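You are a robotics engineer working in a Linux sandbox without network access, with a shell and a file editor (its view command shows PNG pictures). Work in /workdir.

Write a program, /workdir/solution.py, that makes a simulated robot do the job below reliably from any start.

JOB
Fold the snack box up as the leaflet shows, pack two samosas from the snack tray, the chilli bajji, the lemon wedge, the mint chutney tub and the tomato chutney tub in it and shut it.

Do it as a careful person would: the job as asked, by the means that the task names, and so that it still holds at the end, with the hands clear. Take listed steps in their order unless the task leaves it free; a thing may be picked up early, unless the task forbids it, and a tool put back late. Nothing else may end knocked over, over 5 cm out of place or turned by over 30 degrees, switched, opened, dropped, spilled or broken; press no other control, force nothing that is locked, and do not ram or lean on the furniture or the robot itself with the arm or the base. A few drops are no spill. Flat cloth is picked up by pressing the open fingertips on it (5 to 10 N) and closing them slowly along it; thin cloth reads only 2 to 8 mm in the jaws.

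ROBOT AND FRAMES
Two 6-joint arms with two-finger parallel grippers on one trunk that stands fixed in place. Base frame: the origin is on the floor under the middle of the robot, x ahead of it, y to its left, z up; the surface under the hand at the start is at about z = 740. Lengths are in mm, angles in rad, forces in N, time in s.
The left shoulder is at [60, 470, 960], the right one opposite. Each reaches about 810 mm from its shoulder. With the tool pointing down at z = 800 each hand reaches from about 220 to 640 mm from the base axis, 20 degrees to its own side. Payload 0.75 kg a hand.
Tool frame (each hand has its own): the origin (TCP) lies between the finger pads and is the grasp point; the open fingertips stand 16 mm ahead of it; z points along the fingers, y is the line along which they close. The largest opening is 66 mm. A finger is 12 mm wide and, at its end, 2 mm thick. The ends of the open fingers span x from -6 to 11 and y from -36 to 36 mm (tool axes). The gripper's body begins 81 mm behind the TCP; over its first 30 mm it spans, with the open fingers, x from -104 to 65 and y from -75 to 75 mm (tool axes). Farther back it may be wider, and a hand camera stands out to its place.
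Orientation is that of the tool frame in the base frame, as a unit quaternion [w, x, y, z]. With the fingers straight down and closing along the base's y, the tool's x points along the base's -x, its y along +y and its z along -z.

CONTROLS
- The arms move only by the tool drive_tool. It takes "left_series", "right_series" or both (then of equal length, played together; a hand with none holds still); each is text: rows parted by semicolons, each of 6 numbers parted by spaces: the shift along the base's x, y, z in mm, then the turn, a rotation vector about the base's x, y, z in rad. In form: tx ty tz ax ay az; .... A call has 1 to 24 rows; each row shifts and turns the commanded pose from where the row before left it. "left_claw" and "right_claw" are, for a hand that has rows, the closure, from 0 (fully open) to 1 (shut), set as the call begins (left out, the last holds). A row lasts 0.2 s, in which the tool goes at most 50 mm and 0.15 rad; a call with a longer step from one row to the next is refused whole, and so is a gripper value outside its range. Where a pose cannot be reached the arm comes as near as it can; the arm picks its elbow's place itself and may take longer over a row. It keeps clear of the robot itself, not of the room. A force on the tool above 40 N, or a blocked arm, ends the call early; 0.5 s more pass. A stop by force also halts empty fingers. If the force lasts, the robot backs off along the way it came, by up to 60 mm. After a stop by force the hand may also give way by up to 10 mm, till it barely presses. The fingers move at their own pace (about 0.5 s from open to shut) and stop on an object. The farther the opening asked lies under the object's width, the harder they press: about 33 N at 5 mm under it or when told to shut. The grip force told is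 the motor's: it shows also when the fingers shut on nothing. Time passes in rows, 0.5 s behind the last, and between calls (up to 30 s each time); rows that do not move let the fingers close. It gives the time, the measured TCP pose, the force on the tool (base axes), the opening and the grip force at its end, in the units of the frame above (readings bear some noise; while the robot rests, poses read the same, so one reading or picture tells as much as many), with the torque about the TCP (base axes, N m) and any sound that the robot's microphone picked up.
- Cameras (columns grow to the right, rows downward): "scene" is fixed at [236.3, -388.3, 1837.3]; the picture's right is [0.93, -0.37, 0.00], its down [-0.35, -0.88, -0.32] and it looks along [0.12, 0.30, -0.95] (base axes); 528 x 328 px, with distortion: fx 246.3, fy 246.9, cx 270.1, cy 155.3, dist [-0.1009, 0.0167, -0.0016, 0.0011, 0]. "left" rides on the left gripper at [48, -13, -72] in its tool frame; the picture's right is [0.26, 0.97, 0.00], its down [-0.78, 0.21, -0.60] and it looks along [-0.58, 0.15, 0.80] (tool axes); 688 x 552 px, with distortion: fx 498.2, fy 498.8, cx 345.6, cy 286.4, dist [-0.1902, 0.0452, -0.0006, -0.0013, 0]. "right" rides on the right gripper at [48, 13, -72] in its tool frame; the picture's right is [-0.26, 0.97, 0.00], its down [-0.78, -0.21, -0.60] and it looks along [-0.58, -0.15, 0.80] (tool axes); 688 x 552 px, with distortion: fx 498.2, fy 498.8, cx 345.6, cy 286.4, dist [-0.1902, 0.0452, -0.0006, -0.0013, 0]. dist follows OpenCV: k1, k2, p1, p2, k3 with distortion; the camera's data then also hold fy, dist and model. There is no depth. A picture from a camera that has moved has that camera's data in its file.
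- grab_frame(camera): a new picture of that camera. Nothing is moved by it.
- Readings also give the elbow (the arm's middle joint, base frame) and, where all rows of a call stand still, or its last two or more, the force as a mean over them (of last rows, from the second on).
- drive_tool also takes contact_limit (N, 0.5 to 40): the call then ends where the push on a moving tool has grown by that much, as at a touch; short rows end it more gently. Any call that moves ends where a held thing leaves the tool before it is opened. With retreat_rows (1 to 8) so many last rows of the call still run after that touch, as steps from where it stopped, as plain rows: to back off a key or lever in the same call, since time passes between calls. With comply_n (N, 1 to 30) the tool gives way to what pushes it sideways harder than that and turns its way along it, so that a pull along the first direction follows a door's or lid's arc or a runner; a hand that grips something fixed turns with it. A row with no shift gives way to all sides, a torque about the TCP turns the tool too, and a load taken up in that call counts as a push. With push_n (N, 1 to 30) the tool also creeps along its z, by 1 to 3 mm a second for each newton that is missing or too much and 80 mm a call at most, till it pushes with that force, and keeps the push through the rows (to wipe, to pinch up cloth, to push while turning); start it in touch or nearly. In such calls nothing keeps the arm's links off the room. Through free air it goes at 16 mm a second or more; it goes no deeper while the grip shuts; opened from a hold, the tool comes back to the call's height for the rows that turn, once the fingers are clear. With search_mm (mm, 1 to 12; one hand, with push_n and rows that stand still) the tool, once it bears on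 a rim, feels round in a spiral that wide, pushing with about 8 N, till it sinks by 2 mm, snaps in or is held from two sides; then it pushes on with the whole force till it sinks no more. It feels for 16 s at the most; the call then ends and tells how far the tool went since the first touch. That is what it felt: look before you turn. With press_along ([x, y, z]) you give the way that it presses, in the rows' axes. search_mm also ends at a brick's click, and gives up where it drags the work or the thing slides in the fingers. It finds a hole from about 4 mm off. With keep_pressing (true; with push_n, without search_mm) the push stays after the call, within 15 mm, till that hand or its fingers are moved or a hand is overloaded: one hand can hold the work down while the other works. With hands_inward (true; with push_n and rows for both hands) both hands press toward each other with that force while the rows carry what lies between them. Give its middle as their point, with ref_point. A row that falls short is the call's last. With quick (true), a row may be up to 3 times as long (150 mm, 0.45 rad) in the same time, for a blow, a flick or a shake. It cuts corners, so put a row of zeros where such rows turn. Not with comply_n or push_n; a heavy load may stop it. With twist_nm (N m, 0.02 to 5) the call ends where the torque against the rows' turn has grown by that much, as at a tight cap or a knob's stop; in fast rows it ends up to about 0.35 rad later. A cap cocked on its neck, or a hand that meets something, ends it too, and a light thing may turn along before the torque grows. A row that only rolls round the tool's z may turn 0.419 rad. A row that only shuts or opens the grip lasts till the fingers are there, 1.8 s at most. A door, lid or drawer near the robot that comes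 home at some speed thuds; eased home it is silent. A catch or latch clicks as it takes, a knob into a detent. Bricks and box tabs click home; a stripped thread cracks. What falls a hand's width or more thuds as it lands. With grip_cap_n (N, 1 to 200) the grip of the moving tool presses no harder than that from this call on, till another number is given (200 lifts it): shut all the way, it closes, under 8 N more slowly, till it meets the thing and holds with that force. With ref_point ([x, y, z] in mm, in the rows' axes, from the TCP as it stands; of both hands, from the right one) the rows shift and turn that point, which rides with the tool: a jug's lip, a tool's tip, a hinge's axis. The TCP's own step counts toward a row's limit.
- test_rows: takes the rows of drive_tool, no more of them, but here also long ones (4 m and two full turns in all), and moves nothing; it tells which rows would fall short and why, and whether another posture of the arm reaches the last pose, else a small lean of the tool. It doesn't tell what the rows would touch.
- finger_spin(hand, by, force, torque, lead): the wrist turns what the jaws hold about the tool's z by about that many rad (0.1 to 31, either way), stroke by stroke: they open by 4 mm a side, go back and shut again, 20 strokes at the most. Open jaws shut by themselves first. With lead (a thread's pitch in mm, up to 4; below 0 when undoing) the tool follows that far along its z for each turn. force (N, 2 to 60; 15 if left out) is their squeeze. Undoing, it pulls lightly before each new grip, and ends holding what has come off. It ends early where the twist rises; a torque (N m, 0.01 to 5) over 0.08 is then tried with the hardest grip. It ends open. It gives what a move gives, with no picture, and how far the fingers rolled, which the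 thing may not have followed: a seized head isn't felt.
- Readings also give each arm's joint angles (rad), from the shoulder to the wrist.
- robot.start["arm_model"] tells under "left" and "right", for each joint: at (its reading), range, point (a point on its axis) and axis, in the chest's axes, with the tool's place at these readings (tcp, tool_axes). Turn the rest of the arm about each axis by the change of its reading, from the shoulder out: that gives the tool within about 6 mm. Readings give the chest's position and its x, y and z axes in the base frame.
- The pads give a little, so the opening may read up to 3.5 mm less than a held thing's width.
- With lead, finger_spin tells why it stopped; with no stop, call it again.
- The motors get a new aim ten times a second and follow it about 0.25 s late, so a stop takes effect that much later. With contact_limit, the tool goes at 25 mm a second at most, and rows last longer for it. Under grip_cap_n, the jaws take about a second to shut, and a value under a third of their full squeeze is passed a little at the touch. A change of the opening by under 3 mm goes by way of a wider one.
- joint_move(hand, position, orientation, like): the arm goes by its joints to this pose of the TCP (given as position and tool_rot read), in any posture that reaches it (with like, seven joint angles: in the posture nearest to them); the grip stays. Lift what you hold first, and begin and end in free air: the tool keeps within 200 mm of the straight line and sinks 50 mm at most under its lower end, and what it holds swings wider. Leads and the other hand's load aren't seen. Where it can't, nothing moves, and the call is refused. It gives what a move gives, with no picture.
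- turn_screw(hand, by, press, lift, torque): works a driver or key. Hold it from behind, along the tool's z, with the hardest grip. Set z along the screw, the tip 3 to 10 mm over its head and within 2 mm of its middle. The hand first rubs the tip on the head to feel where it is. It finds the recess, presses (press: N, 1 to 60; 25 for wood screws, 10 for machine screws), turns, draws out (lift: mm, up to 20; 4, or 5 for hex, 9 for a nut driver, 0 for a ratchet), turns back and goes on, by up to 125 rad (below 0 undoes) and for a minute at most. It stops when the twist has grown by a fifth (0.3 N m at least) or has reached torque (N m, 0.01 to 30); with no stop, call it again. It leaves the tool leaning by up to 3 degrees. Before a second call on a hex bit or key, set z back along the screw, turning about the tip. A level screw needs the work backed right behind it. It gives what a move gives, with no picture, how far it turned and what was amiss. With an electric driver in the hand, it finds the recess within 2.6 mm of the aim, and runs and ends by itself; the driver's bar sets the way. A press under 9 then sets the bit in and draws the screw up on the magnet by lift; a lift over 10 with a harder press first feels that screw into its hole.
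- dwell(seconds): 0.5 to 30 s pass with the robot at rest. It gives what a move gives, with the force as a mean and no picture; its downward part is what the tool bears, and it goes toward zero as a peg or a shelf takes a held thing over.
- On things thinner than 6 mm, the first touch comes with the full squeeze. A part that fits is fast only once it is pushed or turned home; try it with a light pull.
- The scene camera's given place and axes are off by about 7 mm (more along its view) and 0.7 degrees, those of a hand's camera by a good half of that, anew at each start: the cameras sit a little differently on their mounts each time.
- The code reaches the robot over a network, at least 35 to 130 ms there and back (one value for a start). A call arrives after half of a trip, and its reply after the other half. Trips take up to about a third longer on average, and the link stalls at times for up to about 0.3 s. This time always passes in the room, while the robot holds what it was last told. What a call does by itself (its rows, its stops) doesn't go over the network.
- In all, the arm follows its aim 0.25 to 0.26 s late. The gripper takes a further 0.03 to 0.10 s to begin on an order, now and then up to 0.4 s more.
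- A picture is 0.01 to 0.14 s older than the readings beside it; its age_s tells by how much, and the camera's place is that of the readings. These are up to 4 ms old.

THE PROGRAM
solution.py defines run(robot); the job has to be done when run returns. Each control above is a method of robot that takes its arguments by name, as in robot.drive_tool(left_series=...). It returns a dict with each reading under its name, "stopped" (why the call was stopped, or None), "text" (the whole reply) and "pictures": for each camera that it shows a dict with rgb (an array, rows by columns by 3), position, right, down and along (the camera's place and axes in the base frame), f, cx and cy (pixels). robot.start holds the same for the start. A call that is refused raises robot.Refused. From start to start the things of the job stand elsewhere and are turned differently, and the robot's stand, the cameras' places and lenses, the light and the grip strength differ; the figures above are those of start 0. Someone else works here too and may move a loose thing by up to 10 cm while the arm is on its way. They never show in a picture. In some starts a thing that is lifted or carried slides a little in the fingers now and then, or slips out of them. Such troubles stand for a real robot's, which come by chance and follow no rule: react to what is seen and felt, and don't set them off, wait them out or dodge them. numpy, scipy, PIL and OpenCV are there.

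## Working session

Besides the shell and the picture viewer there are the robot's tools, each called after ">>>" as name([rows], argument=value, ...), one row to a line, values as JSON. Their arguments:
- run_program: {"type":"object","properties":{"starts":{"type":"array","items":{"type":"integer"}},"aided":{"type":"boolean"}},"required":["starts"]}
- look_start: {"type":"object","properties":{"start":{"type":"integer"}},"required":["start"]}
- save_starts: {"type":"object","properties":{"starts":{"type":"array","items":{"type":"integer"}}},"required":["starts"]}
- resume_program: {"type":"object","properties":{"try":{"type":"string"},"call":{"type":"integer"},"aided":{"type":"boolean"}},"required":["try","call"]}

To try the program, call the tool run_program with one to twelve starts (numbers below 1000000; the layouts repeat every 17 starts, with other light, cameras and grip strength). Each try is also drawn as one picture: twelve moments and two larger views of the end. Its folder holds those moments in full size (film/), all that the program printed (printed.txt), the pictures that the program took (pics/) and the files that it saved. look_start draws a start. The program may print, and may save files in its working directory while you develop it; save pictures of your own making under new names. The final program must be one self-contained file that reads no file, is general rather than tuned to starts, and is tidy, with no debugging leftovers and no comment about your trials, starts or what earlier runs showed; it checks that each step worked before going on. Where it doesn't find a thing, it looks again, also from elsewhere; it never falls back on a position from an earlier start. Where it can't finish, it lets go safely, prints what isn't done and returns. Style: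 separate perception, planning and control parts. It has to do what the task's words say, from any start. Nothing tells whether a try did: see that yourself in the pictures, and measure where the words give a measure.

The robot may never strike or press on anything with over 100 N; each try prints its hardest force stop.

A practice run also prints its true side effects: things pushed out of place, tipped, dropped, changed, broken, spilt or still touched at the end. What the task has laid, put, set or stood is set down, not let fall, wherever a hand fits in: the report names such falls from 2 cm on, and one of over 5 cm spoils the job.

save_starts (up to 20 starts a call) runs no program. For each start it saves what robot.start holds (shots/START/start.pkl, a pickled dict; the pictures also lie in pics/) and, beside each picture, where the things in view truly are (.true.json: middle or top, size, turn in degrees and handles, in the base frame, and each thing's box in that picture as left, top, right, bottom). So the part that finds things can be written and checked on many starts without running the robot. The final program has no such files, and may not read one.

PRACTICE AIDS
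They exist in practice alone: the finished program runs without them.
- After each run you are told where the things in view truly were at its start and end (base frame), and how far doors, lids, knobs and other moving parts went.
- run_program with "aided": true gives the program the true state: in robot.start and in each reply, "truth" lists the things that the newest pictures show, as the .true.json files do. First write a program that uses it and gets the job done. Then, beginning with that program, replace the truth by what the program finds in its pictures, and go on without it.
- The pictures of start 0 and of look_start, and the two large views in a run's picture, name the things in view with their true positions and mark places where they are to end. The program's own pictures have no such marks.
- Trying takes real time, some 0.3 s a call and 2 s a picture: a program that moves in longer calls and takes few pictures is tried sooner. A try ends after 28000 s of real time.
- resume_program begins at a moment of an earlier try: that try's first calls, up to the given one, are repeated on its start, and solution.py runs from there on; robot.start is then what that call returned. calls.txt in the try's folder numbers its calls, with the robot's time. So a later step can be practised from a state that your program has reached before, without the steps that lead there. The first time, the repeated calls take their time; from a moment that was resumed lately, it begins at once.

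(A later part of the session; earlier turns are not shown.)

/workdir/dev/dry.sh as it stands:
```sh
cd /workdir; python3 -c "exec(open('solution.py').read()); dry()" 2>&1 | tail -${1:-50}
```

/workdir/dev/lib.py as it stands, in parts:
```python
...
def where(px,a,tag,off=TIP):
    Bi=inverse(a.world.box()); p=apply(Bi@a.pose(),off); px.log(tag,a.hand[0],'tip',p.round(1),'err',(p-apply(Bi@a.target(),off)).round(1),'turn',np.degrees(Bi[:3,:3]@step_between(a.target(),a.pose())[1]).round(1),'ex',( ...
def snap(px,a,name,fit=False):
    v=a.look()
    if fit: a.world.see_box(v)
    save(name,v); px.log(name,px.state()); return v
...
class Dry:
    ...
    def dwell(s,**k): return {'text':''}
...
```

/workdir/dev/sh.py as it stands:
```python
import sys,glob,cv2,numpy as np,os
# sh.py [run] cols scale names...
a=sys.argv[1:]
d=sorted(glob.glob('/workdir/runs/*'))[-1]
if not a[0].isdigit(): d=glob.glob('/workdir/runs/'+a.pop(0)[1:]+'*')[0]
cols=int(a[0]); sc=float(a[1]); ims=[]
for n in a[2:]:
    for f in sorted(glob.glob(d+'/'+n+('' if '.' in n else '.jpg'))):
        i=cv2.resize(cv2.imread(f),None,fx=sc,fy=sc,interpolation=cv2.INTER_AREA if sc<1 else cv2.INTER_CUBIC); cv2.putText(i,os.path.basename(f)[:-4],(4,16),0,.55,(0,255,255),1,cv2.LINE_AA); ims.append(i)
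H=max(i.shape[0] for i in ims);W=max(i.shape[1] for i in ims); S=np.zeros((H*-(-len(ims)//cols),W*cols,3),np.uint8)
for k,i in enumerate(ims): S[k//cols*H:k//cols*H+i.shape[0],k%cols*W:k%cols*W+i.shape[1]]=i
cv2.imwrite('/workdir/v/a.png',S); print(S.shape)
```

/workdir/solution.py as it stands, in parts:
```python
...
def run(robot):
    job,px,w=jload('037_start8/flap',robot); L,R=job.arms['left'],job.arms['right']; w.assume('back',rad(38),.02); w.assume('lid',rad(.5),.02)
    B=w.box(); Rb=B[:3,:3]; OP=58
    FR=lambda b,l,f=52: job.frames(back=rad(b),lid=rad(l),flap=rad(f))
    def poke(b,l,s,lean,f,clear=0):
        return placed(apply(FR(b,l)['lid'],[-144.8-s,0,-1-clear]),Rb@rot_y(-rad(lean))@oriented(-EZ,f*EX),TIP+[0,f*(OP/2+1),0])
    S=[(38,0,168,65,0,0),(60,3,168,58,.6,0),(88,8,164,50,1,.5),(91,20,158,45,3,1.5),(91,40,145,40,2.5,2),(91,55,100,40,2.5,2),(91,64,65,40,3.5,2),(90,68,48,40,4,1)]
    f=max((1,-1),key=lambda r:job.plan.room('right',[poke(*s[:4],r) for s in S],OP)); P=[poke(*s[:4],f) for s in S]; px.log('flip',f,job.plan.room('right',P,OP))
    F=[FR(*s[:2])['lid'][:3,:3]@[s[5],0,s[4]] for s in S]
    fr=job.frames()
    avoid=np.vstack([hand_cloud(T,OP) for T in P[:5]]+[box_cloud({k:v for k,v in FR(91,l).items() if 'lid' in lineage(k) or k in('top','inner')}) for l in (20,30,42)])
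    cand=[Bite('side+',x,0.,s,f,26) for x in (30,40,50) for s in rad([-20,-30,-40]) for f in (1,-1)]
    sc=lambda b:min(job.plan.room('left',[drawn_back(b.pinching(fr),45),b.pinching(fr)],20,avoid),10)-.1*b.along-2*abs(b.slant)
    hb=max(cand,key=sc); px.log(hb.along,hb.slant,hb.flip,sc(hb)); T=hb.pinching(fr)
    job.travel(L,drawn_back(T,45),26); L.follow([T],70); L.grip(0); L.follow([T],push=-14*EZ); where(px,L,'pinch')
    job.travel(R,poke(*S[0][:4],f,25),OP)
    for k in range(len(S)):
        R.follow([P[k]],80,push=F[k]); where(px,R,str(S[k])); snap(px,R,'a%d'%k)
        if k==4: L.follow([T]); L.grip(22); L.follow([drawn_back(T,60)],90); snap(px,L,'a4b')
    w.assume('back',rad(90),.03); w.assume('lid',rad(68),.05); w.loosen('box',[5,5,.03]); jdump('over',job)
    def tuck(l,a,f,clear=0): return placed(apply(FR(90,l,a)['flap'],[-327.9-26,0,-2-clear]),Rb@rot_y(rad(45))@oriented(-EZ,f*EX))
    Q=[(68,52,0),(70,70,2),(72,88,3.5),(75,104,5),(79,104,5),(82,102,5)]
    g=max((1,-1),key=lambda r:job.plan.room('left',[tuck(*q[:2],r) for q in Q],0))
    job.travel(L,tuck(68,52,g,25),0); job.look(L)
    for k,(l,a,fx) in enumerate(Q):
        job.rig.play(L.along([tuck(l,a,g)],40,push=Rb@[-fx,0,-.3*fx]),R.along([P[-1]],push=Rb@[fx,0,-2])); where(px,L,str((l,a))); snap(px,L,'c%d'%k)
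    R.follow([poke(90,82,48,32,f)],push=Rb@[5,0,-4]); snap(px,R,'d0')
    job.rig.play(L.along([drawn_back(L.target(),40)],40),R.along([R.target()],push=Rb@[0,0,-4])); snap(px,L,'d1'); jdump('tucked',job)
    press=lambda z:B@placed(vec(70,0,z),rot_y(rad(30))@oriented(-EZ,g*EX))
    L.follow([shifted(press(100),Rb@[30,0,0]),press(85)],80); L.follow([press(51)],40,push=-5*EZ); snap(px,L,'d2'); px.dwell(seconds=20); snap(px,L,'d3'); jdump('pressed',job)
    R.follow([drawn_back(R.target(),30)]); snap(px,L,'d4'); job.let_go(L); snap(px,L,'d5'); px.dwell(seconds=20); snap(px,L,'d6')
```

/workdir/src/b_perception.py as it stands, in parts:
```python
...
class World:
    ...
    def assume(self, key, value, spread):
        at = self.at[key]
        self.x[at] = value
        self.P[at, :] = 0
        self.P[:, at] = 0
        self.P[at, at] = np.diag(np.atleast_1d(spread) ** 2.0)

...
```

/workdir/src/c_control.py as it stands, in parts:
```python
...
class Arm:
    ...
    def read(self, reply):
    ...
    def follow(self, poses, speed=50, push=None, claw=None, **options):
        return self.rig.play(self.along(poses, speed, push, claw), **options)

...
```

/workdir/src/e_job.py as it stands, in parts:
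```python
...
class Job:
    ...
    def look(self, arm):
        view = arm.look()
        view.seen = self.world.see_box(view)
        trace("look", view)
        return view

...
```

```bash
cd /workdir; cat > dev/l2.sh <<'E'
d=$(ls -d /workdir/runs/* | tail -1); cut -c1-500 $d/dbg.txt | sed -E 's/[LR](back|front)ear=[0-9.]*//g; s/ (front|inner|walltop|[LR]side)=(89|90)\..//g; s/ (front|top|inner|side.|frontear.|backear.)=(8[3-9]|9[01])\..//g; s/turn \[[^]]*\]//; s/\.0([],])/\1/g; s/ tilt 0//; s/  +/ /g' | cut -c1-${2:-170} | tail -${1:-60}; tail -3 $d/printed.txt
E
chmod +x dev/l2.sh; dev/l2.sh; python3 dev/sh.py 5 0.4 'a[3-7]' '[0-9]*' 'c*' 'd*'
```

```text
[426] flip 1 27.284155082390264
[426] 40 -0.6981317007977318 -1 -3.741806105815008
[431] pinch l tip [38. 98.1 28.2] err [-2. 0.4 0.8] ex [ 2.7 0.9 -11.2] w 2.0 sq 32.4
[433] (38, 0, 168, 65, 0, 0) r tip [-280.7 1. 104.7] err [ 0.5 1. -0.8] ex [ 0.3 -0.7 -0.8] w 58.0 sq 0.1
[434] a0 box [376, 36, 744] 178.0 tilt 1 | lidflap=51.7 lid=0.2 Llidwing=87.8
[435] (60, 3, 168, 58, 0.6, 0) r tip [-214.3 0.3 166.3] err [ 0.7 0.3 -0. ] ex [ 1. -0.6 -1.1] w 58.0 sq 0.0
[436] a1 box [376, 36, 744] 178.0 tilt 1 | lidflap=51.7 lid=2.8 Llidwing=87.8
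[437] (88, 8, 164, 50, 1, 0.5) r tip [-101.8 1. 188.7] err [ 1.1 1. -1.3] ex [-1.1 0.8 -0.1] w 58.0 sq 0.1
[438] a2 box [376, 36, 744] 178.0 tilt 1 | lid=7.1 lidflap=51.7 Llidwing=87.8
[439] (91, 20, 158, 45, 3, 1.5) r tip [-62.6 1.3 175.5] err [ 0. 1.3 -1.3] ex [ 2.6 -0.4 -1.9] w 58.0 sq 0.0
[440] a3 box [376, 36, 744] 178.0 tilt 1 | lid=21.5 lidflap=51.7 Llidwing=87.8
[441] (91, 40, 145, 40, 2.5, 2) r tip [-26.3 0.9 138.3] err [-0.8 0.9 -3.1] ex [ 1.5 -0.7 -2.9] w 57.9 sq 0.2
[442] a4 box [376, 36, 743] 178.0 tilt 1 | lid=41.8 lidflap=51.7 Llidwing=87.8 Rlidwing=91.3
[446] a4b box [376, 43, 741] 179.0 | lid=39.6 lidflap=51.7 Llidwing=87.8 Rlidwing=91.3
[447] (91, 55, 100, 40, 2.5, 2) r tip [-37.4 -1.2 90. ] err [-0.2 -1.2 1.7] ex [ 1.4 -0.5 -3.7] w 57.2 sq 0.1
[448] a5 box [377, 44, 741] 179.0 | lid=55.3 back=90.5 Rlidwing=91.3 Llidwing=87.8
[449] (91, 64, 65, 40, 3.5, 2) r tip [-45.8 -1.6 85. ] err [15.1 -1.6 24.9] ex [ -0.3 -1.8 -18. ] w 55.7 sq 0.1
[450] a6 box [377, 44, 742] 179.0 | lid=68.1 back=83.8 Rlidwing=91.2 Llidwing=87.8 
[451] (90, 68, 48, 40, 4, 1) r tip [-61. -3.3 77.3] err [15. -3.3 26.7] ex [ 2.4 -2.4 -18.2] w 55.9 sq 0.1
[452] a7 box [377, 43, 751] 179.0 tilt 6 | lid=74.9 back=85.2 Rlidwing=90.6
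[452] checkpoint over
[454] look left 454 [1 0] err [-6.5 -1. ] -1.0 | back=90.0 lid=68.0 flap=50.0 wing+=90.9 wing-=92.9 | box [377, 41, 741] 179.0 | lidflap=42.2 back=85.9 lid=79.0 Llidwing=
[455] (68, 52) l tip [ 97.6 0.9 108.5] err [0.2 0.9 0.3] ex [ 0.2 0.2 -0.5] w 0.1 sq 25.2
[456] c0 box [377, 41, 741] 179.0 | lidflap=42.2 back=86.0 lid=80.0 Llidwing=87.8 Rlidwing=90.5
[457] (70, 70) l tip [91.1 4. 95.5] err [-3.7 4. 0.9] ex [ 0.6 0.2 -0. ] w 0.1 sq 26.4
[458] c1 box [377, 41, 741] 179.0 | lidflap=42.2 back=87.8 lid=80.1 Llidwing=87.8 Rlidwing=90.5
[459] (72, 88) l tip [84.1 5.1 83.9] err [-5.6 5.1 0.9] ex [0.6 0.6 0.6] w 0.1 sq 25.1
[460] c2 box [377, 41, 741] 179.0 | lidflap=42.8 back=88.5 lid=80.8 Llidwing=87.8 Rlidwing=90.5
[461] (75, 104) l tip [74.6 8.2 73.1] err [-9.5 8.2 2. ] ex [ 1.4 0.7 -0.6] w 0.1 sq 26.2
[462] c3 box [377, 40, 741] 179.0 | lidflap=42.8 back=88.5 lid=84.5 Llidwing=87.8 Rlidwing=90.5
[463] (79, 104) l tip [75.5 7. 62.1] err [-9.7 7. 3.6] ex [ 1.4 0.9 -1.1] w 0.1 sq 25.6
[464] c4 box [377, 40, 741] 178.0 | lidflap=37.6 back=88.5 lid=88.0 Llidwing=87.8 Rlidwing=90.5
[465] (82, 102) l tip [74.1 5.7 57.5] err [-12.3 5.7 8.6] ex [ 1.9 1.2 -4.1] w 0.1 sq 25.8
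[466] c5 box [377, 40, 741] 178.0 | lidflap=20.1 back=88.4 lid=89.6 Llidwing=87.8 Rlidwing=90.5
[468] d0 box [377, 40, 741] 178.0 | lidflap=18.3 back=90.6 lid=87.7 Llidwing=87.8 Rlidwing=90.5
[470] d1 box [377, 40, 741] 178.0 | lidflap=28.3 back=89.4 lid=88.1 Llidwing=87.8 Rlidwing=90.5
[470] checkpoint tucked
[473] d2 box [377, 40, 741] 179.0 | lidflap=0.9 back=87.5 lid=91.6 Llidwing=87.8 Rlidwing=90.5
[475] d3 box [378, 40, 741] 179.0 | lidflap=-7.4 back=87.3 lid=92.1 Llidwing=87.8 Rlidwing=90.5
[475] checkpoint pressed
[477] d4 box [378, 39, 741] 179.0 | lidflap=-8.6 back=87.3 lid=92.1 Llidwing=87.8 Rlidwing=90.5
[479] d5 box [378, 39, 741] 179.0 | lidflap=7.6 back=86.5 lid=83.5 Llidwing=87.8 Rlidwing=90.5
[481] d6 box [378, 39, 741] 179.0 | lidflap=7.6 back=86.3 lid=82.2 Llidwing=87.8 Rlidwing=90.4
(884, 1375, 3)
```

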